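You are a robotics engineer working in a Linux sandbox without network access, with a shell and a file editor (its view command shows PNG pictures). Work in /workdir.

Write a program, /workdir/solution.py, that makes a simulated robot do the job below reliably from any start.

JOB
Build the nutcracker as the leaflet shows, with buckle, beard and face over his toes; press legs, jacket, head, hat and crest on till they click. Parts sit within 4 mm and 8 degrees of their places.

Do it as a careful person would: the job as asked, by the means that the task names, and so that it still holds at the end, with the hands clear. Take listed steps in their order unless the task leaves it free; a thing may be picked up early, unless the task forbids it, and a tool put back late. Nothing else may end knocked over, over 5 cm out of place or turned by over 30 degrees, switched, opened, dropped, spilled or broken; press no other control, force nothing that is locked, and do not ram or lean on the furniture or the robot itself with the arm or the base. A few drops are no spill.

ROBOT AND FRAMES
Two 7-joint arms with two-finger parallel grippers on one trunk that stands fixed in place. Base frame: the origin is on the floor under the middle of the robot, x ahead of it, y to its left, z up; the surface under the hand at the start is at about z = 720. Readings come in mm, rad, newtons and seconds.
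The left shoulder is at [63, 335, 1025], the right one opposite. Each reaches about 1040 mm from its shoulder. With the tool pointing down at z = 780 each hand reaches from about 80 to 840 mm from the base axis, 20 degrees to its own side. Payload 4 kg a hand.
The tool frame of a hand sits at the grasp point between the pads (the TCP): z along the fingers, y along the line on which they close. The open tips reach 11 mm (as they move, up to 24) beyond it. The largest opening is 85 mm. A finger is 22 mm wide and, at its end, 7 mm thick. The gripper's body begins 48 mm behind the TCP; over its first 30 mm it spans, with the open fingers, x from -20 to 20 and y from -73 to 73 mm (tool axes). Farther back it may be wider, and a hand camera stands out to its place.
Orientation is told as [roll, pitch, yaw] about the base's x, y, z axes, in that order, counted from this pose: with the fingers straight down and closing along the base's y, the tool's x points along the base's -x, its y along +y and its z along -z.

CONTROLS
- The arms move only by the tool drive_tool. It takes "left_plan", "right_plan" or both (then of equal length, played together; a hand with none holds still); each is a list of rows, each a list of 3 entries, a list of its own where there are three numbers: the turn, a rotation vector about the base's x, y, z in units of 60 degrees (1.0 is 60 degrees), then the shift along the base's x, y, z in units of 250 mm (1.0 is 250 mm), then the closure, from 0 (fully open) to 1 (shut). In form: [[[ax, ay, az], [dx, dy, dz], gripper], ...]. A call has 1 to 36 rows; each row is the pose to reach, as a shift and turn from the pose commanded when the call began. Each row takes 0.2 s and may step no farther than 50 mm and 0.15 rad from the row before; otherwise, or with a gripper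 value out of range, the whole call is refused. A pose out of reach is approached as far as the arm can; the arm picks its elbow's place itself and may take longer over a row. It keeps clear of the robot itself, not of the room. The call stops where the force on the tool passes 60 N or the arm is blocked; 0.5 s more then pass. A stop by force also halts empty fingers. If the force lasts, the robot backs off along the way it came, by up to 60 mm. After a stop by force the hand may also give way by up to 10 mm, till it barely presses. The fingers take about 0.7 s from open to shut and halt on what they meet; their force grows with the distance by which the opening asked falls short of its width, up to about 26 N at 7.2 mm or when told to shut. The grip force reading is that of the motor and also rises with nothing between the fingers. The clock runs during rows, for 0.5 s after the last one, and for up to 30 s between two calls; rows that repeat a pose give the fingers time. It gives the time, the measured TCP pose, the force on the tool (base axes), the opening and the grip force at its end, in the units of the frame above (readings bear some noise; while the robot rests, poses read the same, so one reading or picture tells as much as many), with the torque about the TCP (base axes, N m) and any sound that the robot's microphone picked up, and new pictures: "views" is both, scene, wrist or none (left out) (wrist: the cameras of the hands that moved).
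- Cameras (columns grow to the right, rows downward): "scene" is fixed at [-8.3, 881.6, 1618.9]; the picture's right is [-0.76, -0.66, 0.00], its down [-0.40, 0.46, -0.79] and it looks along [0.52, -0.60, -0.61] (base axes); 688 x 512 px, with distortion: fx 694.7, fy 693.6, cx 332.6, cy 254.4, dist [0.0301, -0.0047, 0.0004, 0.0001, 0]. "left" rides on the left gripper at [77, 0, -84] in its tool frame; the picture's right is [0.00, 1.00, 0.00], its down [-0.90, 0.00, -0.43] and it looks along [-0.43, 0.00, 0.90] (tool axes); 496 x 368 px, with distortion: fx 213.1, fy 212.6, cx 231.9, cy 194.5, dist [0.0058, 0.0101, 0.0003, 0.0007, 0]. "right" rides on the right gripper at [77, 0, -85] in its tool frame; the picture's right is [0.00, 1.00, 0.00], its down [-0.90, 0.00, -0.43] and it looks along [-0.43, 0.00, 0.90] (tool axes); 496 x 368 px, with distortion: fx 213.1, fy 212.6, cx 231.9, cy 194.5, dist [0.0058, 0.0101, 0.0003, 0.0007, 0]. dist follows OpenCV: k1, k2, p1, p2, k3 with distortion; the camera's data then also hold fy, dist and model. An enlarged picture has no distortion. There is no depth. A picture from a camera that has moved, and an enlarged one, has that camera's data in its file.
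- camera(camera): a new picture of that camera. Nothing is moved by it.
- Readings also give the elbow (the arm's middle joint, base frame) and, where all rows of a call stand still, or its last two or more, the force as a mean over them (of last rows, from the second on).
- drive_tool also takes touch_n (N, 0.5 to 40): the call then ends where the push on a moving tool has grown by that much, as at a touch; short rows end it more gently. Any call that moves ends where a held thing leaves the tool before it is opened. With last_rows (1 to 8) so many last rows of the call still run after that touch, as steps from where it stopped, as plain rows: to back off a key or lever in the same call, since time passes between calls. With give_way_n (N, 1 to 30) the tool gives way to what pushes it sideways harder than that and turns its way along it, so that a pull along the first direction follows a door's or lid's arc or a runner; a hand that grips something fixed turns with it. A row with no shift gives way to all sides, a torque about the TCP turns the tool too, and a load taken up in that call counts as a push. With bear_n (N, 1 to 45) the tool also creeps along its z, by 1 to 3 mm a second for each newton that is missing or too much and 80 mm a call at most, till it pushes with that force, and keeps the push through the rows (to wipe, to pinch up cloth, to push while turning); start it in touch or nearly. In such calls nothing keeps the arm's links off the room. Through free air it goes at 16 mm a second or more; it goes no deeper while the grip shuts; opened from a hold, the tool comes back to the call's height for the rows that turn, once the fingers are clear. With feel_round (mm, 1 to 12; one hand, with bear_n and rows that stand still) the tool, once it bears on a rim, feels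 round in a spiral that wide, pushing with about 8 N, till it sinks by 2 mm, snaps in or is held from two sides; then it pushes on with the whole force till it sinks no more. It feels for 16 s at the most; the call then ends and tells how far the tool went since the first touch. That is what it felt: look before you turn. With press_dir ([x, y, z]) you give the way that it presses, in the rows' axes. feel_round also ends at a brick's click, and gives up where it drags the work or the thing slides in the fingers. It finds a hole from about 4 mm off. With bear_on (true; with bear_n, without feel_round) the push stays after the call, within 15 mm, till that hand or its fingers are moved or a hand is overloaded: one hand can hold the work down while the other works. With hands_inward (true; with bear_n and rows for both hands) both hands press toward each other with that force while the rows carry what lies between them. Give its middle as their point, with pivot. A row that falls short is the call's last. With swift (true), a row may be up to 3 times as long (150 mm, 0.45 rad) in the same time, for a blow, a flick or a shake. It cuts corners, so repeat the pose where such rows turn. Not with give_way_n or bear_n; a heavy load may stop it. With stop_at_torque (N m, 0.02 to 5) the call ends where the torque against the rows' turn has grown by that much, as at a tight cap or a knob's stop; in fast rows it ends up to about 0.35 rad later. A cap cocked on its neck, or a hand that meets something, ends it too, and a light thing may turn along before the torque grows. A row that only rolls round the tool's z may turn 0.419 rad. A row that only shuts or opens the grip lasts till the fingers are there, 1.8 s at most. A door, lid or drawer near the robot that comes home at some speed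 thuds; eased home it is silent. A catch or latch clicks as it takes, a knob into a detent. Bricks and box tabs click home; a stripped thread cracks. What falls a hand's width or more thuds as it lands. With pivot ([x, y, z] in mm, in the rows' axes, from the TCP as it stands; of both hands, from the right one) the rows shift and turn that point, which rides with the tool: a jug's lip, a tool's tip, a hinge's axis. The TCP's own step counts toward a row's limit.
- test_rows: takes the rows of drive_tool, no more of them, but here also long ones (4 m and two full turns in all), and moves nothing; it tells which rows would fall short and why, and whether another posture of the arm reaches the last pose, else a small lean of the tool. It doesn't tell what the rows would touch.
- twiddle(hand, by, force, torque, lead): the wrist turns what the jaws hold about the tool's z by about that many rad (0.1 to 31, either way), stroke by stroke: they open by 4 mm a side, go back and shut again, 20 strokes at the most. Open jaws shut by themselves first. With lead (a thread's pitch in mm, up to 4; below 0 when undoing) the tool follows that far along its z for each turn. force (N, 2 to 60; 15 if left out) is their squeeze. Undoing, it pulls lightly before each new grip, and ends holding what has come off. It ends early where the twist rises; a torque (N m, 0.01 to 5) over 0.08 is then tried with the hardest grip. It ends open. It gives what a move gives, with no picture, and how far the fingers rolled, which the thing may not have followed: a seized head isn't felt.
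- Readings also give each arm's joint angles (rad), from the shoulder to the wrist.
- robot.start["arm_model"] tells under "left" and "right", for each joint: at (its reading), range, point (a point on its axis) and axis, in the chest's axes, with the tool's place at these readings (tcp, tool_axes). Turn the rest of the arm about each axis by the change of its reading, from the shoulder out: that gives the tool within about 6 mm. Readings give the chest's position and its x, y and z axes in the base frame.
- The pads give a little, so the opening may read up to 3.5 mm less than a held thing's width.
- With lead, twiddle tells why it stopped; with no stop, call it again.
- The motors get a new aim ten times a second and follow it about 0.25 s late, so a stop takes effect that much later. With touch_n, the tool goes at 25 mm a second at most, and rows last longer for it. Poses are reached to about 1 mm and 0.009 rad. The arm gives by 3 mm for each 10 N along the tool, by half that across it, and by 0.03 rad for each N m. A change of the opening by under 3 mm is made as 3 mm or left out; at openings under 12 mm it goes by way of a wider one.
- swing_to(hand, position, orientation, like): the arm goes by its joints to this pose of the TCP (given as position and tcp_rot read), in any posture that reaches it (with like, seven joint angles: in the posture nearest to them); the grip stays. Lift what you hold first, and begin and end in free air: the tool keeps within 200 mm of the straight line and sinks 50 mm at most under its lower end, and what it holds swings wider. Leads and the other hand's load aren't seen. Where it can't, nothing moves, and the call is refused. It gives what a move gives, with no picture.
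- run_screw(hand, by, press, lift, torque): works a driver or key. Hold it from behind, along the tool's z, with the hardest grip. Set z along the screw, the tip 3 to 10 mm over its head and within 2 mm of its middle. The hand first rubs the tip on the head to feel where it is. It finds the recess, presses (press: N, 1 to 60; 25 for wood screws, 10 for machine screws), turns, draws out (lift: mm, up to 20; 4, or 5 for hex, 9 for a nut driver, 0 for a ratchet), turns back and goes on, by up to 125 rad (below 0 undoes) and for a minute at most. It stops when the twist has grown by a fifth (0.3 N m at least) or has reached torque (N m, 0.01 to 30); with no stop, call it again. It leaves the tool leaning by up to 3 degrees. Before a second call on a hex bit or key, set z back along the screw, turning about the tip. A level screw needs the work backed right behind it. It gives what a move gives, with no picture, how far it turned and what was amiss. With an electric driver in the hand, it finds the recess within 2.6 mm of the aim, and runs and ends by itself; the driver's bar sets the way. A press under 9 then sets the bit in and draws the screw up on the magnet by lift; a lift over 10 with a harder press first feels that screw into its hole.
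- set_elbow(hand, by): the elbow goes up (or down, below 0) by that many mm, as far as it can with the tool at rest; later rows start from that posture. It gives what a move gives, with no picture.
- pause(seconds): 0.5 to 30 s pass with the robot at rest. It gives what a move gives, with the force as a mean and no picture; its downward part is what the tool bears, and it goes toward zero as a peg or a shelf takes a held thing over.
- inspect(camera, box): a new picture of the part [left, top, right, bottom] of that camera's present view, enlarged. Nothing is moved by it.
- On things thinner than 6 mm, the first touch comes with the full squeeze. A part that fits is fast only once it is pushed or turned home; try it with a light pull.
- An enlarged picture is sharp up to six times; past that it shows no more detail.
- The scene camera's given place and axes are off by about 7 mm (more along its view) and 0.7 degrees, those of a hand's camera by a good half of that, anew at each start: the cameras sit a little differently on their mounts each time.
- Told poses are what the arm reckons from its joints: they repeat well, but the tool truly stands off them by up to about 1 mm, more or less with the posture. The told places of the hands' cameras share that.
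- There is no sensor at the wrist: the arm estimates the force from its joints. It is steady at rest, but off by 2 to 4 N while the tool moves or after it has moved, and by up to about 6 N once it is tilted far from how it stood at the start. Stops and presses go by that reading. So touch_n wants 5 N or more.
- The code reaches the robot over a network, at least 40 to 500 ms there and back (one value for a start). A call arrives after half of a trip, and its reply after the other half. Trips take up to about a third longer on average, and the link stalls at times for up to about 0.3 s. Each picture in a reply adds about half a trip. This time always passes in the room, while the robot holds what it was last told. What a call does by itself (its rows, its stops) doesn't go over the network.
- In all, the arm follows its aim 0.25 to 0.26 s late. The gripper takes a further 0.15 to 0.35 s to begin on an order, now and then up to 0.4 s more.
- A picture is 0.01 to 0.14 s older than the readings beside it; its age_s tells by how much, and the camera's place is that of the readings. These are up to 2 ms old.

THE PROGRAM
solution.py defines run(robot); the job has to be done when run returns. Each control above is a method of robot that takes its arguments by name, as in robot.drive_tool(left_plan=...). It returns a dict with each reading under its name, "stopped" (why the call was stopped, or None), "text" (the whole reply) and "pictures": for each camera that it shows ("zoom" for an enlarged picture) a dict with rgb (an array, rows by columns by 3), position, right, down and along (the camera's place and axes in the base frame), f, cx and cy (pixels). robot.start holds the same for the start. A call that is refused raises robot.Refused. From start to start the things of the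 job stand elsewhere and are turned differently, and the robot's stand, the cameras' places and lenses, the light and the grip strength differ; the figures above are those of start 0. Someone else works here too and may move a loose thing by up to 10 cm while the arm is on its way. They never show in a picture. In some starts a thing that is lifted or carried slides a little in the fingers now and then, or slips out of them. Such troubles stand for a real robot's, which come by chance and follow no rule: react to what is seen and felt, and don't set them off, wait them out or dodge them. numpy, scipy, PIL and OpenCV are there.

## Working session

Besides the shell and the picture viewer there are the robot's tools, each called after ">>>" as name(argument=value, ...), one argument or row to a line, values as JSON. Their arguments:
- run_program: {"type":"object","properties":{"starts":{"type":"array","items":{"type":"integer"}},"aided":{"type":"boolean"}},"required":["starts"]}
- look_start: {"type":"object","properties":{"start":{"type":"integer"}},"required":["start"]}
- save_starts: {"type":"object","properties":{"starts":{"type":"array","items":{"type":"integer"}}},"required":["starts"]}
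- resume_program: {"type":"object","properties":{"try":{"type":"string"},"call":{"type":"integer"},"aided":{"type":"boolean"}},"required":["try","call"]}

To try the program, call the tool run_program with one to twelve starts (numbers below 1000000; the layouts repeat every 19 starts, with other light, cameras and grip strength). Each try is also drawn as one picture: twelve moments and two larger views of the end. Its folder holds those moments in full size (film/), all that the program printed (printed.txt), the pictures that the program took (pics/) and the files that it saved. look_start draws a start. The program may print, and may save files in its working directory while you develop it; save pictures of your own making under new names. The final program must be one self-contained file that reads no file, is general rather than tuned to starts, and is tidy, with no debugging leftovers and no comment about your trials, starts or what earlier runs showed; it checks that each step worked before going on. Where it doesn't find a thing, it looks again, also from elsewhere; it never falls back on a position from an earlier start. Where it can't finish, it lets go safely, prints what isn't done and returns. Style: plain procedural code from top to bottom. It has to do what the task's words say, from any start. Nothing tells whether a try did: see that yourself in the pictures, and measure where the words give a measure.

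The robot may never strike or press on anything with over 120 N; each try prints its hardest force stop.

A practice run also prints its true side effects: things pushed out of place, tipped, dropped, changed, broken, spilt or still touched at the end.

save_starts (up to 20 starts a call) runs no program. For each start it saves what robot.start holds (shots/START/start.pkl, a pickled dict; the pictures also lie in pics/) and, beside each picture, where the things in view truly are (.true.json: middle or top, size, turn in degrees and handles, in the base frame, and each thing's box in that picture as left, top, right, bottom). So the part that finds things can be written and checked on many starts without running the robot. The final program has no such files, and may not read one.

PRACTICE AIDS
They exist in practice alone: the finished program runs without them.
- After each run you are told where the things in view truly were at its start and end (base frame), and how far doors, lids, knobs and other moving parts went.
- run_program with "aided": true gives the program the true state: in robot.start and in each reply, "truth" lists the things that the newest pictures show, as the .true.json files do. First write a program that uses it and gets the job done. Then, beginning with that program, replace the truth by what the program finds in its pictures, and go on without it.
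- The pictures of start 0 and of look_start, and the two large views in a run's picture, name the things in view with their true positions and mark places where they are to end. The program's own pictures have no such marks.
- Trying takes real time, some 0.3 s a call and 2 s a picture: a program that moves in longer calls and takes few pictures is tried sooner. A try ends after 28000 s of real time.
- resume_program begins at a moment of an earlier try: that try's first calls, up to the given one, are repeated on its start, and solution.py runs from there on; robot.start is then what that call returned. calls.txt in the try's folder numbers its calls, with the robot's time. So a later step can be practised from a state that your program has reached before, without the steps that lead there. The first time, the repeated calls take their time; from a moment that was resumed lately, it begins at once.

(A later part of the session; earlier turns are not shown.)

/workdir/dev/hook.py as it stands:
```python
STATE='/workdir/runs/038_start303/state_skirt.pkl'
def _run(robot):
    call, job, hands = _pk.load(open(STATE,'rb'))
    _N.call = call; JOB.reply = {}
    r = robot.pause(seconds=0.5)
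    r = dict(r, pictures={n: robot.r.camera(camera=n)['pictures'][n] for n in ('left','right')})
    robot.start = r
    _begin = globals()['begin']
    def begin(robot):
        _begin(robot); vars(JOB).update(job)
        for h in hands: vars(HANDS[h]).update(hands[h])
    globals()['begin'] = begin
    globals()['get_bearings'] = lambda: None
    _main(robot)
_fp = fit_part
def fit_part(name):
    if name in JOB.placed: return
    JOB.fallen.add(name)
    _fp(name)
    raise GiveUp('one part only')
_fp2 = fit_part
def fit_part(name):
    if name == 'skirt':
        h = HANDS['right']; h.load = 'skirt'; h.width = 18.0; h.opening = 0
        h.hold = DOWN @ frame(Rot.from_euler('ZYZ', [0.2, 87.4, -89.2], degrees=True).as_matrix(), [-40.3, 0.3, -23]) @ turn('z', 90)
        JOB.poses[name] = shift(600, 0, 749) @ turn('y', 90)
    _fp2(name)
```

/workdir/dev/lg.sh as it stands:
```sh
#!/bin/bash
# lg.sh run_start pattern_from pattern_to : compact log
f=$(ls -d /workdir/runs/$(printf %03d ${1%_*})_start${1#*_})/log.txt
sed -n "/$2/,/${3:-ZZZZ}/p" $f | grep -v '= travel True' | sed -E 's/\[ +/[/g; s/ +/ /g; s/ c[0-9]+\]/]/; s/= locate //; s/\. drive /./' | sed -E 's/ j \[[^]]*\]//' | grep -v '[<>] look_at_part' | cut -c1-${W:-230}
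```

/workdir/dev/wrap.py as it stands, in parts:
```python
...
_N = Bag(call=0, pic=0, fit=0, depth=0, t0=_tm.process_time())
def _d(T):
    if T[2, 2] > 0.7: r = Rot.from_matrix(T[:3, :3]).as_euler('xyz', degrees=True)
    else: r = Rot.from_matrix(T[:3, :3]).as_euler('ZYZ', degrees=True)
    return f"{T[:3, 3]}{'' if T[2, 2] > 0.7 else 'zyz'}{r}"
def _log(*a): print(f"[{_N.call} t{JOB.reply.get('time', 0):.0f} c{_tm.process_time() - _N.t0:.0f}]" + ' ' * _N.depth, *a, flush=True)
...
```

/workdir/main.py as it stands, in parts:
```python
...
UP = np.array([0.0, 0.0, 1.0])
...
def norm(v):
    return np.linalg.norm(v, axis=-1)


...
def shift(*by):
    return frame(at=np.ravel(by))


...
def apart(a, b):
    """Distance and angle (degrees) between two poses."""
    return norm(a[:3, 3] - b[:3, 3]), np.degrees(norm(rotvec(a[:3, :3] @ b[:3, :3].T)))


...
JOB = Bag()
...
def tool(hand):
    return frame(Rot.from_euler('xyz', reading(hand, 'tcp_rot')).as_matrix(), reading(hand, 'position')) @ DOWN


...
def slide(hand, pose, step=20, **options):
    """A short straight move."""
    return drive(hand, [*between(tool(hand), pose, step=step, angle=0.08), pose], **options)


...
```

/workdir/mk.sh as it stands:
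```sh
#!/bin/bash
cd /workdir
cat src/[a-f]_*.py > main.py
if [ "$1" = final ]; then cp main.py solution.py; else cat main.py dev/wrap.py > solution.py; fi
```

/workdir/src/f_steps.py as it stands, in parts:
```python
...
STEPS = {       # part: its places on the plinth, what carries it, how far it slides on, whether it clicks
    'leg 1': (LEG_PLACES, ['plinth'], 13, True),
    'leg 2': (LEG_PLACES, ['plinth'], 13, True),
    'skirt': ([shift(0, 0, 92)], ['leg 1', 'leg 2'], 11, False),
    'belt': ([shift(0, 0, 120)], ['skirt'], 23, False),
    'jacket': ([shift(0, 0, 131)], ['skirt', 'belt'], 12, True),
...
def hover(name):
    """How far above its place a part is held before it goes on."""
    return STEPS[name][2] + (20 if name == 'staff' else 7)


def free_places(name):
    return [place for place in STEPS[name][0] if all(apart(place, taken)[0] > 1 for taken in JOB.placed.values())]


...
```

>>> resume_program(
  try="038_start303",
  call=213,
  aided=true,
)

```text
start 303: the program ran to its end; ended at 383 s after 71 calls; force stops 0; side effects: nc skirt on the floor; picture: runs/043_start303/film.png
truly, at the start (base frame, mm): nutcracker plinth middle [652.0, 159.0, 738.0], turned 163.0 degrees; coat skirt middle [620.0, -35.0, 746.0], turned -86.0 degrees; buckled belt middle [761.0, 472.0, 746.0], turned -87.0 degrees; sleeved arm middle [836.0, 399.0, 795.0], turned -87.0 degrees; sleeved arm middle [833.0, 462.0, 795.0], turned 93.0 degrees; parade staff middle [703.0, 463.0, 810.0], turned -87.0 degrees; booted leg middle [678.0, 362.0, 780.0], turned -87.0 degrees; booted leg middle [738.0, 365.0, 780.0], turned -87.0 degrees; braided jacket middle [606.0, -224.0, 747.0], turned 25.0 degrees; painted head middle [692.0, -378.0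, 746.0], turned -19.0 degrees; tall hat middle [781.0, -247.0, 744.0], turned -37.0 degrees; hat crest middle [643.0, -142.0, 729.0], turned 25.0 degrees; nutcracker parts board middle [760.0, 426.0, 775.0], turned -87.0 degrees
truly, at the end (base frame, mm): nutcracker plinth middle [652.0, 159.0, 738.0], turned 163.0 degrees; coat skirt middle [290.0, -60.0, 24.0], turned 29.0 degrees; buckled belt middle [761.0, 472.0, 746.0], turned -87.0 degrees; sleeved arm middle [836.0, 399.0, 795.0], turned -87.0 degrees; sleeved arm middle [833.0, 462.0, 795.0], turned 93.0 degrees; parade staff middle [703.0, 463.0, 810.0], turned -87.0 degrees; booted leg middle [638.0, 163.0, 784.0], turned 53.0 degrees; braided jacket middle [606.0, -224.0, 747.0], turned 25.0 degrees; painted head middle [692.0, -378.0, 746.0], turned -19.0 degrees; tall hat middle [781.0, -247.0, 744.0], turned -37.0 degrees; hat crest middle [643.0, -142.0, 729.0], turned 25.0 degrees
The skirt slipped out of the left hand.
Stopped: the skirt is nowhere to be seen. Not done: skirt, belt, jacket, arm 1, arm 2, head, hat, crest, staff.
```

```bash
cd /workdir && W=150 dev/lg.sh 43_303 '> fit_part' | grep -v -E '\] ?\.[lr] [0-9]+ \[' | grep -v -E ' f[0-9]+ p' | head -50
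```

```text
[159 t292] > fit_part skirt
[159 t292] = plan skirt right w18.0 lean0 tilt 14 at [677.9 -59.7 763.4] goal None end [716.6 -37.5 750.9]zyz[-150. 101.5 -0. ]
[159 t292] > set_down right
[162 t309] > holds_steady right
[163 t309] = look_at_load True hold [-43.9 -1.1 -24.4]zyz[0.5 85.6 6.4]
[163 t309] < holds_steady False
[163 t309] = plan skirt right w18.0 lean0 tilt 17 at [675.8 -64.5 762.1] goal None end [716.6 -37.5 750.9]zyz[-150. 101.5 -0. ]
[163 t309] > set_down right
[165 t315] > holds_steady right
[166 t315] = look_at_load True hold [-43.8 -1.2 -24.5]zyz[0.6 85.6 6.3]
[166 t315] < holds_steady True
[168 t316] .r 6 {'touch_n': 7.5} [676.8 -64.7 762.5] F [-0.3 -1.3 1.5] gap 18.0 
[171 t322] = plan skirt left w58.0 lean0 tilt 51 at [698.1 -48.2 754.2] goal 1 end [651.5 158.5 812.1][0. 0. -16.7]
[171 t322] > take skirt
[171 t322] > park right
[176 t329] = plan skirt left w57.9 lean0 tilt 52 at [699.3 -54.9 753.6] goal 0 end [651.5 158.5 812.1][0. 0. 163.3]
[176 t329] > take skirt
[180 t331] .l 17 {'touch_n': 10} [699.5 -55. 752.7] F [-2.2 0.7 -0.6] gap 72.4 
[184 t340] = look_at_load True hold [-10.5 0.1 -19.3]zyz[-0.1 50.3 165.3]
[184 t340] = plan skirt left w57.6 lean0 tilt 50 at [643.4 158.6 832.5] goal 0 end [651.5 158.5 812.1][0. 0. 163.3]
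[184 t340] > put_on left skirt
[186 t343] = travel False left
[186 t343] > lose left
The skirt slipped out of the left hand.
[189 t347] . pause l 0 {'seconds': 2} [616. 13.6 886.3] F [-0.5 1.4 -1. ] gap 85.2 
[190 t349] > search_for skirt
[193 t352] > find skirt
[193 t352] < find False
[193 t352] > park left
[198 t358] > find skirt
[198 t358] < find False
[198 t358] > park right
[203 t363] > find skirt
[205 t363] < find False
[208 t366] > find skirt
[209 t366] < find False
[212 t371] > find skirt
[213 t371] < find False
[216 t373] > find skirt
[216 t373] < find False
[219 t375] > find skirt
[219 t375] < find False
[222 t377] > find skirt
[223 t377] < find False
Stopped: the skirt is nowhere to be seen. Not done: skirt, belt, jacket, arm 1, arm 2, head, hat, crest, staff.
[223 t377] > park left
[225 t382] > park right
```

```bash
cd /workdir && cat > dev/hook_drop.py <<'E'
_rng = np.random.default_rng(int(_N.robot.start['pictures']['left']['rgb'].sum()))
_todo = {name: _rng.uniform(20, 480) for name in STEPS if _rng.random() < 0.3}
_over = {name: _rng.uniform(-7, 7, 3) * [1, 1, 0] + [0, 0, 4] for name in STEPS if _rng.random() < 0.15}
_drive = drive
_N.fake = None
def _drop(hand, poses):
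    _log('DROP', hand.load, _d(tool(hand) @ hand.hold))
    hand.opening = min(85, hand.width + 12); _drive(hand, poses); _drive(hand, [tool(hand)] * 2)
    _N.fake = hand
def drive(hand, poses, **options):
    poses = list(poses)
    if hand.load in _todo and not {'touch_n', 'bear_n'} & set(options) and still_held(hand):
        steps = np.cumsum(norm(np.diff([tool(hand)[:3, 3]] + [p[:3, 3] for p in poses], axis=0)))
        if steps[-1] > _todo[hand.load]:
            i = int(np.searchsorted(steps, _todo.pop(hand.load)))
            if i: _drive(hand, poses[:i], **options)
            _drop(hand, poses[i:i + 2])
            return False
        _todo[hand.load] -= steps[-1]
    return _drive(hand, poses, **options)
_holds_steady = holds_steady
def holds_steady(hand):
    if hand.load in _over and still_held(hand) and any(apart(tool(hand) @ hand.hold, shift(hover(hand.load) * UP) @ JOB.poses['plinth'] @ p)[0] < 5 for p in free_places(hand.load)):
        slide(hand, shift(_over.pop(hand.load)) @ tool(hand))
        _drop(hand, [tool(hand)])
    return _holds_steady(hand)
_still_held = still_held
def still_held(hand):
    return _still_held(hand) and _N.fake is not hand
_lose = lose
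def lose(hand):
    _N.fake = None
    return _lose(hand)
E
cp dev/hook_drop.py dev/hook.py; ./mk.sh
```

```text
(no output)
```

>>> run_program(
  starts=[308,309,310,311,312,313,314,315],
  aided=true,
)

```text
start 308: the program ran to its end; ended at 614 s after 308 calls; force stops 0; side effects: none; picture: runs/044_start308/film.png
truly, at the start (base frame, mm): nutcracker plinth middle [679.0, 127.0, 738.0], turned 82.0 degrees; coat skirt middle [682.0, -10.0, 746.0], turned -165.0 degrees; buckled belt middle [682.0, 457.0, 746.0], turned -85.0 degrees; sleeved arm middle [761.0, 388.0, 795.0], turned -85.0 degrees; sleeved arm middle [755.0, 451.0, 795.0], turned 95.0 degrees; parade staff middle [624.0, 447.0, 810.0], turned -85.0 degrees; booted leg middle [604.0, 344.0, 780.0], turned -85.0 degrees; booted leg middle [664.0, 350.0, 780.0], turned -85.0 degrees; braided jacket middle [592.0, -128.0, 747.0], turned -118.0 degrees; painted head middle [818.0, -272.0, 746.0], turned 3.0 degrees; tall hat middle [689.0, -169.0, 744.0], turned 83.0 degrees; hat crest middle [879.0, -201.0, 729.0], turned -175.0 degrees; nutcracker parts board middle [683.0, 412.0, 775.0], turned -85.0 degrees; nutcracker leaflet middle [860.0, 60.0, 853.0], turned -86.0 degrees
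truly, at the end (base frame, mm): nutcracker plinth middle [679.0, 127.0, 738.0], turned 82.0 degrees; coat skirt middle [679.0, 126.0, 838.0], turned -98.0 degrees; buckled belt middle [737.0, 116.0, 742.0], turned 109.0 degrees; sleeved arm middle [761.0, 388.0, 795.0], turned -85.0 degrees; sleeved arm middle [755.0, 451.0, 795.0], turned 95.0 degrees; parade staff middle [624.0, 447.0, 810.0], turned -85.0 degrees; booted leg middle [677.0, 113.0, 784.0], turned 2.0 degrees; booted leg middle [681.0, 141.0, 784.0], turned -67.0 degrees; braided jacket middle [592.0, -128.0, 747.0], turned -118.0 degrees; painted head middle [818.0, -272.0, 746.0], turned 3.0 degrees; tall hat middle [689.0, -169.0, 744.0], turned 83.0 degrees; nutcracker parts board middle [683.0, 412.0, 775.0], turned -85.0 degrees
The leg 1 slipped out of the left hand.
The belt slipped out of the left hand.
Stopped: no grip takes the belt to its place. Not done: belt, jacket, arm 1, arm 2, head, hat, crest, staff.

start 309: the program ran to its end; ended at 939 s after 456 calls; force stops 0; side effects: none; picture: runs/044_start309/film.png
truly, at the start (base frame, mm): nutcracker plinth middle [653.0, 155.0, 738.0], turned 93.0 degrees; coat skirt middle [707.0, -48.0, 746.0], turned -92.0 degrees; buckled belt middle [664.0, 387.0, 746.0], turned -90.0 degrees; sleeved arm middle [735.0, 311.0, 795.0], turned -90.0 degrees; sleeved arm middle [735.0, 374.0, 795.0], turned 90.0 degrees; parade staff middle [605.0, 383.0, 810.0], turned -90.0 degrees; booted leg middle [575.0, 283.0, 780.0], turned -90.0 degrees; booted leg middle [635.0, 282.0, 780.0], turned -90.0 degrees; braided jacket middle [621.0, -408.0, 747.0], turned -157.0 degrees; painted head middle [624.0, -92.0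, 746.0], turned -108.0 degrees; tall hat middle [798.0, -313.0, 744.0], turned 137.0 degrees; hat crest middle [675.0, -292.0, 729.0], turned 64.0 degrees; nutcracker parts board middle [660.0, 342.0, 775.0], turned -90.0 degrees
truly, at the end (base frame, mm): nutcracker plinth middle [654.0, 155.0, 738.0], turned 92.0 degrees; coat skirt middle [653.0, 155.0, 838.0], turned 92.0 degrees; buckled belt middle [655.0, 156.0, 846.0], turned 92.0 degrees; sleeved arm middle [806.0, 316.0, 730.0], turned 45.0 degrees; sleeved arm middle [735.0, 374.0, 795.0], turned 90.0 degrees; parade staff middle [605.0, 382.0, 810.0], turned -90.0 degrees; booted leg middle [653.0, 170.0, 784.0], turned -152.0 degrees; booted leg middle [654.0, 141.0, 784.0], turned -119.0 degrees; painted head middle [625.0, -91.0, 746.0], turned -108.0 degrees; tall hat middle [798.0, -313.0, 744.0], turned 137.0 degrees; nutcracker parts board middle [660.0, 342.0, 775.0], turned -90.0 degrees
solution.py:1997: UserWarning: Gimbal lock detected. Setting third angle to zero since it is not possible to uniquely determine all angles.
  if show is not None: _log('=', name, show(r, *a, **k))
The leg 1 slipped out of the left hand.
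The skirt slipped out of the left hand.
The skirt slipped out of the left hand.
The arm 1 slipped out of the left hand.
Stopped: no grip takes the arm 1 to its place. Not done: arm 1, arm 2, head, hat, crest, staff.

start 310: the program ran to its end; ended at 1275 s after 726 calls; force stops 0; side effects: none; picture: runs/044_start310/film.png
truly, at the start (base frame, mm): nutcracker plinth middle [640.0, 123.0, 738.0], turned 113.0 degrees; coat skirt middle [635.0, -15.0, 746.0], turned -122.0 degrees; buckled belt middle [697.0, 510.0, 746.0], turned -100.0 degrees; sleeved arm middle [753.0, 422.0, 795.0], turned -100.0 degrees; sleeved arm middle [765.0, 485.0, 795.0], turned 80.0 degrees; parade staff middle [638.0, 516.0, 810.0], turned -100.0 degrees; booted leg middle [591.0, 423.0, 780.0], turned -100.0 degrees; booted leg middle [650.0, 412.0, 780.0], turned -100.0 degrees; braided jacket middle [669.0, -176.0, 747.0], turned 101.0 degrees; painted head middle [562.0, -283.0, 746.0], turned -160.0 degrees; tall hat middle [810.0, -160.0, 744.0], turned -115.0 degrees; hat crest middle [697.0, -346.0, 729.0], turned -153.0 degrees; nutcracker parts board middle [685.0, 467.0, 775.0], turned -100.0 degrees
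truly, at the end (base frame, mm): nutcracker plinth middle [640.0, 123.0, 738.0], turned 113.0 degrees; coat skirt middle [640.0, 123.0, 838.0], turned -66.0 degrees; buckled belt middle [642.0, 123.0, 846.0], turned 114.0 degrees; sleeved arm middle [628.0, 152.0, 874.0], turned 114.0 degrees; sleeved arm middle [653.0, 94.0, 874.0], turned -66.0 degrees; parade staff middle [684.0, 93.0, 813.0], turned -4.0 degrees; booted leg middle [646.0, 110.0, 784.0], turned 65.0 degrees; booted leg middle [635.0, 136.0, 784.0], turned 107.0 degrees; braided jacket middle [636.0, 121.0, 890.0], turned 114.0 degrees; painted head middle [644.0, 125.0, 944.0], turned 116.0 degrees; tall hat middle [640.0, 124.0, 984.0], turned 179.0 degrees; hat crest middle [640.0, 125.0, 1014.0], turned -131.0 degrees; nutcracker parts board middle [685.0, 467.0, 775.0], turned -100.0 degrees
The leg 1 slipped out of the left hand.
The leg 2 slipped out of the left hand.
The skirt slipped out of the left hand.
The skirt slipped out of the right hand.
The jacket slipped out of the right hand.
The head slipped out of the right hand.
The crest slipped out of the right hand.
The nutcracker is built.

start 311: the program ran to its end; ended at 460 s after 315 calls; force stops 0; side effects: none; picture: runs/044_start311/film.png
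truly, at the start (base frame, mm): nutcracker plinth middle [667.0, 135.0, 738.0], turned -64.0 degrees; coat skirt middle [666.0, -279.0, 746.0], turned -128.0 degrees; buckled belt middle [706.0, 415.0, 746.0], turned -106.0 degrees; sleeved arm middle [754.0, 322.0, 795.0], turned -106.0 degrees; sleeved arm middle [771.0, 383.0, 795.0], turned 74.0 degrees; parade staff middle [649.0, 427.0, 810.0], turned -106.0 degrees; booted leg middle [592.0, 339.0, 780.0], turned -106.0 degrees; booted leg middle [650.0, 322.0, 780.0], turned -106.0 degrees; braided jacket middle [662.0, -110.0, 747.0], turned 118.0 degrees; painted head middle [703.0, -470.0, 746.0], turned 43.0 degrees; tall hat middle [778.0, -299.0, 744.0], turned -56.0 degrees; hat crest middle [751.0, -387.0, 729.0], turned 22.0 degrees; nutcracker parts board middle [690.0, 373.0, 775.0], turned -106.0 degrees; nutcracker leaflet middle [866.0, 13.0, 853.0], turned -88.0 degrees
truly, at the end (base frame, mm): nutcracker plinth middle [667.0, 135.0, 738.0], turned -64.0 degrees; coat skirt middle [667.0, 135.0, 838.0], turned -64.0 degrees; buckled belt middle [666.0, 134.0, 846.0], turned -64.0 degrees; sleeved arm middle [653.0, 163.0, 875.0], turned 116.0 degrees; sleeved arm middle [755.0, 130.0, 730.0], turned -165.0 degrees; parade staff middle [649.0, 427.0, 810.0], turned -106.0 degrees; booted leg middle [674.0, 122.0, 784.0], turned -140.0 degrees; booted leg middle [661.0, 148.0, 784.0], turned -10.0 degrees; braided jacket middle [671.0, 137.0, 890.0], turned -64.0 degrees; painted head middle [703.0, -470.0, 746.0], turned 43.0 degrees; tall hat middle [778.0, -299.0, 744.0], turned -56.0 degrees; hat crest middle [751.0, -387.0, 729.0], turned 22.0 degrees; nutcracker parts board middle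 [690.0, 373.0, 775.0], turned -106.0 degrees
The leg 2 slipped out of the left hand.
The arm 1 slipped out of the left hand.
The arm 2 slipped out of the left hand.
Stopped: no grip takes the arm 2 to its place. Not done: arm 2, head, hat, crest, staff.

start 312: the program ran to its end; ended at 953 s after 528 calls; force stops 0; side effects: none; picture: runs/044_start312/film.png
truly, at the start (base frame, mm): nutcracker plinth middle [641.0, 129.0, 738.0], turned 24.0 degrees; coat skirt middle [906.0, -220.0, 746.0], turned 13.0 degrees; buckled belt middle [661.0, 469.0, 746.0], turned -85.0 degrees; sleeved arm middle [739.0, 399.0, 795.0], turned -85.0 degrees; sleeved arm middle [734.0, 463.0, 795.0], turned 95.0 degrees; parade staff middle [603.0, 459.0, 810.0], turned -85.0 degrees; booted leg middle [583.0, 356.0, 780.0], turned -85.0 degrees; booted leg middle [643.0, 362.0, 780.0], turned -85.0 degrees; braided jacket middle [575.0, -185.0, 747.0], turned 115.0 degrees; painted head middle [613.0, -313.0, 746.0], turned 147.0 degrees; tall hat middle [576.0, -12.0, 744.0], turned 66.0 degrees; hat crest middle [745.0, -239.0, 729.0], turned -142.0 degrees; nutcracker parts board middle [662.0, 424.0, 775.0], turned -85.0 degrees; nutcracker leaflet middle [846.0, 56.0, 853.0], turned -89.0 degrees
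truly, at the end (base frame, mm): nutcracker plinth middle [641.0, 129.0, 738.0], turned 24.0 degrees; coat skirt middle [640.0, 129.0, 838.0], turned 23.0 degrees; buckled belt middle [641.0, 127.0, 846.0], turned 23.0 degrees; sleeved arm middle [611.0, 117.0, 874.0], turned -158.0 degrees; sleeved arm middle [670.0, 141.0, 874.0], turned 22.0 degrees; parade staff middle [609.0, 84.0, 812.0], turned 68.0 degrees; booted leg middle [654.0, 135.0, 784.0], turned -37.0 degrees; booted leg middle [627.0, 123.0, 784.0], turned -111.0 degrees; braided jacket middle [639.0, 133.0, 890.0], turned 22.0 degrees; painted head middle [642.0, 126.0, 944.0], turned 23.0 degrees; tall hat middle [641.0, 129.0, 984.0], turned 45.0 degrees; hat crest middle [641.0, 129.0, 1014.0], turned -80.0 degrees; nutcracker parts board middle [662.0, 424.0, 775.0], turned -85.0 degrees
solution.py:1997: UserWarning: Gimbal lock detected. Setting third angle to zero since it is not possible to uniquely determine all angles.
  if show is not None: _log('=', name, show(r, *a, **k))
The arm 1 slipped out of the left hand.
The arm 2 slipped out of the left hand.
The nutcracker is built.

start 313: the program ran to its end; ended at 332 s after 237 calls; force stops 0; side effects: nc jacket on the floor; picture: runs/044_start313/film.png
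truly, at the start (base frame, mm): nutcracker plinth middle [646.0, 75.0, 738.0], turned 4.0 degrees; coat skirt middle [798.0, -258.0, 746.0], turned 172.0 degrees; buckled belt middle [710.0, 435.0, 746.0], turned -98.0 degrees; sleeved arm middle [770.0, 349.0, 795.0], turned -98.0 degrees; sleeved arm middle [779.0, 412.0, 795.0], turned 82.0 degrees; parade staff middle [651.0, 438.0, 810.0], turned -98.0 degrees; booted leg middle [608.0, 343.0, 780.0], turned -98.0 degrees; booted leg middle [667.0, 335.0, 780.0], turned -98.0 degrees; braided jacket middle [703.0, -365.0, 747.0], turned 94.0 degrees; painted head middle [587.0, -158.0, 746.0], turned 113.0 degrees; tall hat middle [697.0, -144.0, 744.0], turned 170.0 degrees; hat crest middle [643.0, -240.0, 729.0], turned -90.0 degrees; nutcracker parts board middle [700.0, 391.0, 775.0], turned -98.0 degrees; nutcracker leaflet middle [864.0, 30.0, 853.0], turned -90.0 degrees
truly, at the end (base frame, mm): nutcracker plinth middle [646.0, 75.0, 738.0], turned 4.0 degrees; coat skirt middle [647.0, 75.0, 838.0], turned -175.0 degrees; buckled belt middle [647.0, 74.0, 846.0], turned 5.0 degrees; sleeved arm middle [770.0, 349.0, 795.0], turned -98.0 degrees; sleeved arm middle [779.0, 412.0, 795.0], turned 82.0 degrees; parade staff middle [651.0, 438.0, 810.0], turned -98.0 degrees; booted leg middle [661.0, 76.0, 784.0], turned -71.0 degrees; booted leg middle [632.0, 74.0, 784.0], turned -131.0 degrees; hat crest middle [643.0, -240.0, 729.0], turned -90.0 degrees; nutcracker parts board middle [700.0, 391.0, 775.0], turned -98.0 degrees
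The belt slipped out of the left hand.
The jacket slipped out of the right hand.
Stopped: the jacket is nowhere to be seen. Not done: jacket, arm 1, arm 2, head, hat, crest, staff.

start 314: the program ran to its end; ended at 821 s after 440 calls; force stops 0; side effects: nc arm0 on the floor; picture: runs/044_start314/film.png
truly, at the start (base frame, mm): nutcracker plinth middle [646.0, 93.0, 738.0], turned 68.0 degrees; coat skirt middle [570.0, -130.0, 746.0], turned -141.0 degrees; buckled belt middle [691.0, 488.0, 746.0], turned -92.0 degrees; sleeved arm middle [759.0, 409.0, 795.0], turned -92.0 degrees; sleeved arm middle [762.0, 472.0, 795.0], turned 88.0 degrees; parade staff middle [632.0, 485.0, 810.0], turned -92.0 degrees; booted leg middle [598.0, 386.0, 780.0], turned -92.0 degrees; booted leg middle [658.0, 384.0, 780.0], turned -92.0 degrees; braided jacket middle [874.0, -242.0, 747.0], turned -126.0 degrees; painted head middle [668.0, -250.0, 746.0], turned -44.0 degrees; tall hat middle [681.0, -75.0, 744.0], turned 28.0 degrees; hat crest middle [806.0, -181.0, 729.0], turned 100.0 degrees; nutcracker leaflet middle [869.0, 78.0, 853.0], turned -91.0 degrees
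truly, at the end (base frame, mm): nutcracker plinth middle [646.0, 92.0, 738.0], turned 67.0 degrees; coat skirt middle [645.0, 92.0, 838.0], turned -113.0 degrees; buckled belt middle [646.0, 92.0, 846.0], turned 67.0 degrees; sleeved arm middle [20.0, -413.0, 10.0], turned -153.0 degrees; sleeved arm middle [762.0, 472.0, 795.0], turned 88.0 degrees; parade staff middle [632.0, 485.0, 810.0], turned -92.0 degrees; booted leg middle [652.0, 106.0, 784.0], turned -18.0 degrees; booted leg middle [640.0, 79.0, 784.0], turned 72.0 degrees; braided jacket middle [641.0, 94.0, 890.0], turned 68.0 degrees; painted head middle [668.0, -250.0, 746.0], turned -44.0 degrees; tall hat middle [681.0, -75.0, 744.0], turned 28.0 degrees; hat crest middle [806.0, -181.0, 729.0], turned 100.0 degrees; nutcracker parts board middle [686.0, 443.0, 775.0], turned -92.0 degrees
The leg 1 slipped out of the left hand.
The leg 2 slipped out of the left hand.
The skirt slipped out of the left hand.
The skirt slipped out of the right hand.
The belt slipped out of the left hand.
The jacket slipped out of the right hand.
The arm 1 slipped out of the left hand.
Stopped: the arm 1 is nowhere to be seen. Not done: arm 1, arm 2, head, hat, crest, staff.

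start 315: the program ran to its end; ended at 392 s after 228 calls; force stops 0; side effects: nc jacket on the floor; picture: runs/044_start315/film.png
truly, at the start (base frame, mm): nutcracker plinth middle [651.0, 182.0, 738.0], turned -96.0 degrees; coat skirt middle [702.0, 21.0, 746.0], turned -63.0 degrees; buckled belt middle [667.0, 515.0, 746.0], turned -78.0 degrees; sleeved arm middle [753.0, 455.0, 795.0], turned -78.0 degrees; sleeved arm middle [740.0, 517.0, 795.0], turned 102.0 degrees; parade staff middle [611.0, 498.0, 810.0], turned -78.0 degrees; booted leg middle [602.0, 394.0, 780.0], turned -78.0 degrees; booted leg middle [661.0, 406.0, 780.0], turned -78.0 degrees; braided jacket middle [587.0, -72.0, 747.0], turned 69.0 degrees; painted head middle [671.0, -228.0, 746.0], turned -58.0 degrees; tall hat middle [836.0, -210.0, 744.0], turned -105.0 degrees; hat crest middle [717.0, -82.0, 729.0], turned 27.0 degrees
truly, at the end (base frame, mm): nutcracker plinth middle [652.0, 182.0, 738.0], turned -96.0 degrees; coat skirt middle [652.0, 182.0, 838.0], turned 85.0 degrees; buckled belt middle [650.0, 182.0, 846.0], turned -95.0 degrees; sleeved arm middle [753.0, 455.0, 795.0], turned -78.0 degrees; sleeved arm middle [740.0, 517.0, 795.0], turned 102.0 degrees; booted leg middle [650.0, 167.0, 784.0], turned -141.0 degrees; booted leg middle [653.0, 196.0, 784.0], turned 73.0 degrees; braided jacket middle [274.0, -81.0, 31.0], turned 99.0 degrees; painted head middle [671.0, -228.0, 746.0], turned -58.0 degrees; tall hat middle [836.0, -210.0, 744.0], turned -105.0 degrees; hat crest middle [717.0, -82.0, 729.0], turned 27.0 degrees; nutcracker parts board middle [673.0, 470.0, 775.0], turned -78.0 degrees
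The jacket slipped out of the right hand.
Stopped: the jacket is nowhere to be seen. Not done: jacket, arm 1, arm 2, head, hat, crest, staff.
```

```bash
cd /workdir; for s in 313 314 315; do echo == $s; n=$(grep -n 'slipped' runs/044_start$s/log.txt | tail -1 | cut -d: -f1); sed -n "$((n-9)),$((n))p" runs/044_start$s/log.txt | sed 's/ j \[.*\] / /' | cut -c1-170 | grep -v locate; done; for s in 308 309 311; do echo == $s; grep -E 'DROP' runs/044_start$s/log.txt | tail -1; W=150 dev/lg.sh 44_$s 'fit_part' | grep -v -E '\] ?\.[lr] [0-9]+ \[' | grep -B14 Stopped; done
```

```text
== 313
[196 t278 c66]   = look_at_load True hold [-43.    2.5 -43. ]zyz[  -3.9   49.9 -178. ]
[196 t278 c68]  = plan jacket right w66.8 lean0 tilt 50 at [644.4 -55.1 780.8] goal None end [645.  -50.  720.1][  0.   0. -90.]
[196 t278 c68]  > set_down right
[196 t278 c68]    > park left
[198 t278 c68]      . drive l 10  [ 429.4  600.3 1000.3] F [-0.1 -0.9 -0.2] gap 66.5 
[198 t284 c68]     = travel True left
[200 t284 c68]    . drive r 27  [644.1 -55.6 851.7] F [2.8 1.8 1.8] gap 0.0 ['heard: thud, thud', 'stopped in row 24 (right hand): the held thing left the tool; the comma
[200 t290 c68]   = travel False right
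[200 t290 c68]  > lose right
The jacket slipped out of the right hand.
== 314
[397 t758 c133]   = look_at_load True hold [-15.3   0.5 -19.5][-0.3  0.2 -0.2]
[397 t758 c133]  = plan arm 1 left w22.1 lean0 tilt 0 at [627.2  48.8 929.4] goal 1 end [633.5  62.6 909.8][   0.     0.  -112.6]
[397 t758 c133]  > put_on left arm 1
[399 t758 c133]    . drive l 11  [ 607.1  184.4 1014.8] F [-1.9  0.7 -0.3] gap 22.1 
[399 t762 c133]    DROP arm 1 [611.6 199.5 995.7][  -0.4    1.8 -105.3]
[400 t762 c133]    . drive l 2  [ 597.3  105.5 1036.3] F [-1.1  2.5  2.3] gap 34.0 ['heard: thud, thud']
[401 t764 c133]    . drive l 2  [ 597.3  105.7 1036.2] F [-0.9  2.5  2.3] gap 34.0 ['heard: thud']
[401 t765 c133]   = travel False left
[401 t765 c133]  > lose left
The arm 1 slipped out of the left hand.
== 315
[181 t319 c64]   = look_at_load True hold [-51.6   0.7 -22.1]zyz[   0.1   75.6 -179.7]
[181 t319 c64]  = plan jacket right w67.5 lean0 tilt 76 at [650.4 173.6 906.7] goal 0 end [650.5 182.2 851.3][  0.    0.  -95.4]
[181 t319 c64]  > put_on right jacket
[183 t319 c64]    . drive r 10  [611.8  31.2 874.6] F [ 0.5  1.4 -1.3] gap 67.5 
[183 t324 c64]    DROP jacket [655.1  15.2 842.6]zyz[153.4  62.2 138.7]
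[184 t324 c64]    . drive r 2  [619.2  53.1 891.2] F [-0.8 -0.7 -0.2] gap 80.5 
[185 t326 c64]    . drive r 2  [619.1  53.1 891.1] F [-0.8 -0.6 -0.3] gap 80.5 ['heard: thud, thud']
[185 t327 c64]   = travel False right
[185 t327 c64]  > lose right
The jacket slipped out of the right hand.
== 308
[199 t373 c65]   DROP belt [686.3 124.6 873. ][-0.3  0.  81.7]
[299 t591] < find False
[302 t596] > find belt
[303 t596] f102 p96 belt+ q0.57 e0.41 c0.93 n37 [738.1 117.3 744.3][0. 0. -68.] ERR [0. 0.8 7.8] yaw -177 tilt 0/141
[303 t596] f103 p96 belt q0.72 e0.60 c0.94 n100 [736.5 116.3 734.7][-27.5 17.7 -65.8] ERR [1.6 -0.6 -2.2] yaw -175 tilt 32/141
[304 t596] f104 p97 belt+ q0.43 e0.25 c0.93 n37 [554.5 370.6 720.3][0. -0. -138.] ERR [-183.2 255.5 -16.2] yaw 113 tilt 0/141
[304 t596] f105 p97 belt q0.34 e0.18 c0.84 n100 [547.6 355.3 735. ][-18.4 30.2 -91.4] ERR [-188.8 236.5 -2.2] yaw 160 tilt 35/141
[304 t596] < find True
[304 t596] < nudge_clear True
[304 t596] = plan None
[304 t596] > nudge_clear belt
[304 t596] < nudge_clear False
[304 t596] = plan None
[304 t596] > nudge_clear belt
[304 t596] < nudge_clear False
Stopped: no grip takes the belt to its place. Not done: belt, jacket, arm 1, arm 2, head, hat, crest, staff.
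== 309
[362 t625 c145]    DROP arm 1 [693.  271.2 940.3][   0.1    3.3 -167.3]
[439 t885] > nudge_clear arm 1
[443 t898] .l 7 {'touch_n': 7.5} [789. 254.8 761. ] F [-0.1 1.5 -0.6] gap 0.0 
[444 t900] .l 14 {'touch_n': 10} [803.3 307.7 761.7] F [-0.1 1.6 -0.5] gap 0.0 
[447 t907] . pause l 0 {'seconds': 2} [788. 291.9 857.4] F [-0.6 1. 0.8] gap 0.0 
[448 t910] f176 p138 arm q0.27 e0.28 c0.26 n3 [829. 312.5 734.1]zyz[-38.5 108.1 89.7] ERR [-3. 17.3 15. ] yaw 7 tilt 108/89
[448 t910] f177 p138 arm q0.43 e0.42 c0.45 n195 [835. 307.7 729.8]zyz[-44.9 89.9 -88.1] ERR [4.1 16.4 -0.2] yaw -180 tilt 90/89
[448 t910] f178 p138 arm q0.76 e0.74 c0.79 n100 [834.4 295.8 741.1]zyz[-45. 88.8 0.4] ERR [3.7 4.5 10.4] yaw -71 tilt 89/89
[448 t910] < nudge_clear True
[448 t910] = plan None
[448 t910] = plan arm 1 left w21.2 lean0 tilt 13 at [821.3 308.8 753.6] goal None end [564.7 -17.5 739.3]zyz[-150. 88. 0.]
[448 t910] > take arm 1
[452 t930] f179 p139 arm q0.83 e0.80 c0.86 n3 [836.9 295.1 741.5]zyz[-44.9 90.4 1.3] ERR [6.1 3.8 11.8] yaw 19 tilt 90/89
[452 t930] f180 p139 arm q0.93 e0.92 c0.95 n195 [831.3 290. 734.6]zyz[-45. 88.3 91.8] ERR [0.5 -1.2 3.5] yaw 0 tilt 88/89
[452 t930] = plan None
Stopped: no grip takes the arm 1 to its place. Not done: arm 1, arm 2, head, hat, crest, staff.
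== 311
[301 t423 c96]    DROP arm 2 [771.4 372.  936.7][-3.9  2.9 80. ]
[306 t429] . pause l 0 {'seconds': 2} [755.5 335.8 1022.5] F [1. -0.2 -2.3] gap 85.2 
[307 t432] f104 p91 arm q0.22 e0.39 c0.09 n3 [772. 382.8 830. ][-1.2 2.1 74.5] ERR [17.3 251.4 65. ] yaw -120 tilt 2/89
[307 t432] f105 p91 arm q0.54 e0.36 c0.99 n195 [770. 353.4 760.1]zyz[-98.4 87.1 -40.2] ERR [20.1 258.1 28.4] yaw -20 tilt 87/89
[307 t432] f106 p91 arm q0.52 e0.37 c0.87 n100 [749.2 359.6 744. ]zyz[-117.2 129.1 84.2] ERR [6.6 253.8 36.1] yaw 141 tilt 129/89
[307 t432] > search_for arm 2
[310 t438] > find arm 2
[311 t438] f107 p93 arm 2+ q0.90 e0.87 c0.95 n193 [744.5 164.2 732.1]zyz[104.5 90.8 92.5] 
[311 t438] < find True
[311 t438] = plan None
[311 t438] > nudge_clear arm 2
[311 t438] < nudge_clear False
[311 t438] = plan None
[311 t438] > nudge_clear arm 2
[311 t438] < nudge_clear False
Stopped: no grip takes the arm 2 to its place. Not done: arm 2, head, hat, crest, staff.
```

```bash
cd /workdir && wc -l src/*.py main.py && ls dev runs | head -120 && cat mk.sh
```

```text
   210 src/a_shapes.py
   234 src/b_vision.py
   384 src/c_arm.py
   501 src/d_look.py
   208 src/e_plan.py
   419 src/f_steps.py
  1956 main.py
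  3912 total
dev:
an.py
base.py
dims.py
ed.py
errs.py
fit1.py
fit2.pkl
fit2.py
flow_all.sh
geo.py
hk.sh
hook.py
hook_drop.py
lay.py
leaflets.json
lg.sh
moved.py
pk.py
qs.py
replay.py
resume_hook.py
sheet.py
slips.py
t.py
t_arm.py
t_board.py
t_face.py
t_face2.py
t_fall.py
t_flow.py
t_foot.py
t_hand.py
t_head.py
t_jit.py
t_leads.py
t_leaf2.py
t_leaflet.py
t_lean.py
t_plan.py
t_state.py
truth.py
unwrap.py
wrap.py

runs:
002_start0
003_start0
004_start3
005_start3
006_start0
007_start2
008_start2
009_start15
010_start0
011_start0
012_start1
012_start10
012_start3
012_start4
013_start0
014_start0
015_start0
016_start0
017_start0
017_start2
018_start0
018_start1
018_start3
019_start15
019_start18
019_start4
020_start10
020_start15
020_start4
020_start5
021_start15
022_start15
023_start15
024_start15
025_start15
026_start15
027_start15
028_start10
029_start10
030_start6
030_start7
030_start8
030_start9
031_start11
031_start12
031_start13
031_start14
031_start16
031_start17
032_start11
033_start11
034_start114
034_start115
034_start116
034_start117
034_start118
034_start119
034_start120
034_start123
034_start124
034_start125
034_start129
034_start132
035_start115
035_start119
036_start200
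036_start201
036_start202
036_start203
036_start204
036_start205
036_start206
036_start207
036_start208
#!/bin/bash
cd /workdir
cat src/[a-f]_*.py > main.py
if [ "$1" = final ]; then cp main.py solution.py; else cat main.py dev/wrap.py > solution.py; fi
```

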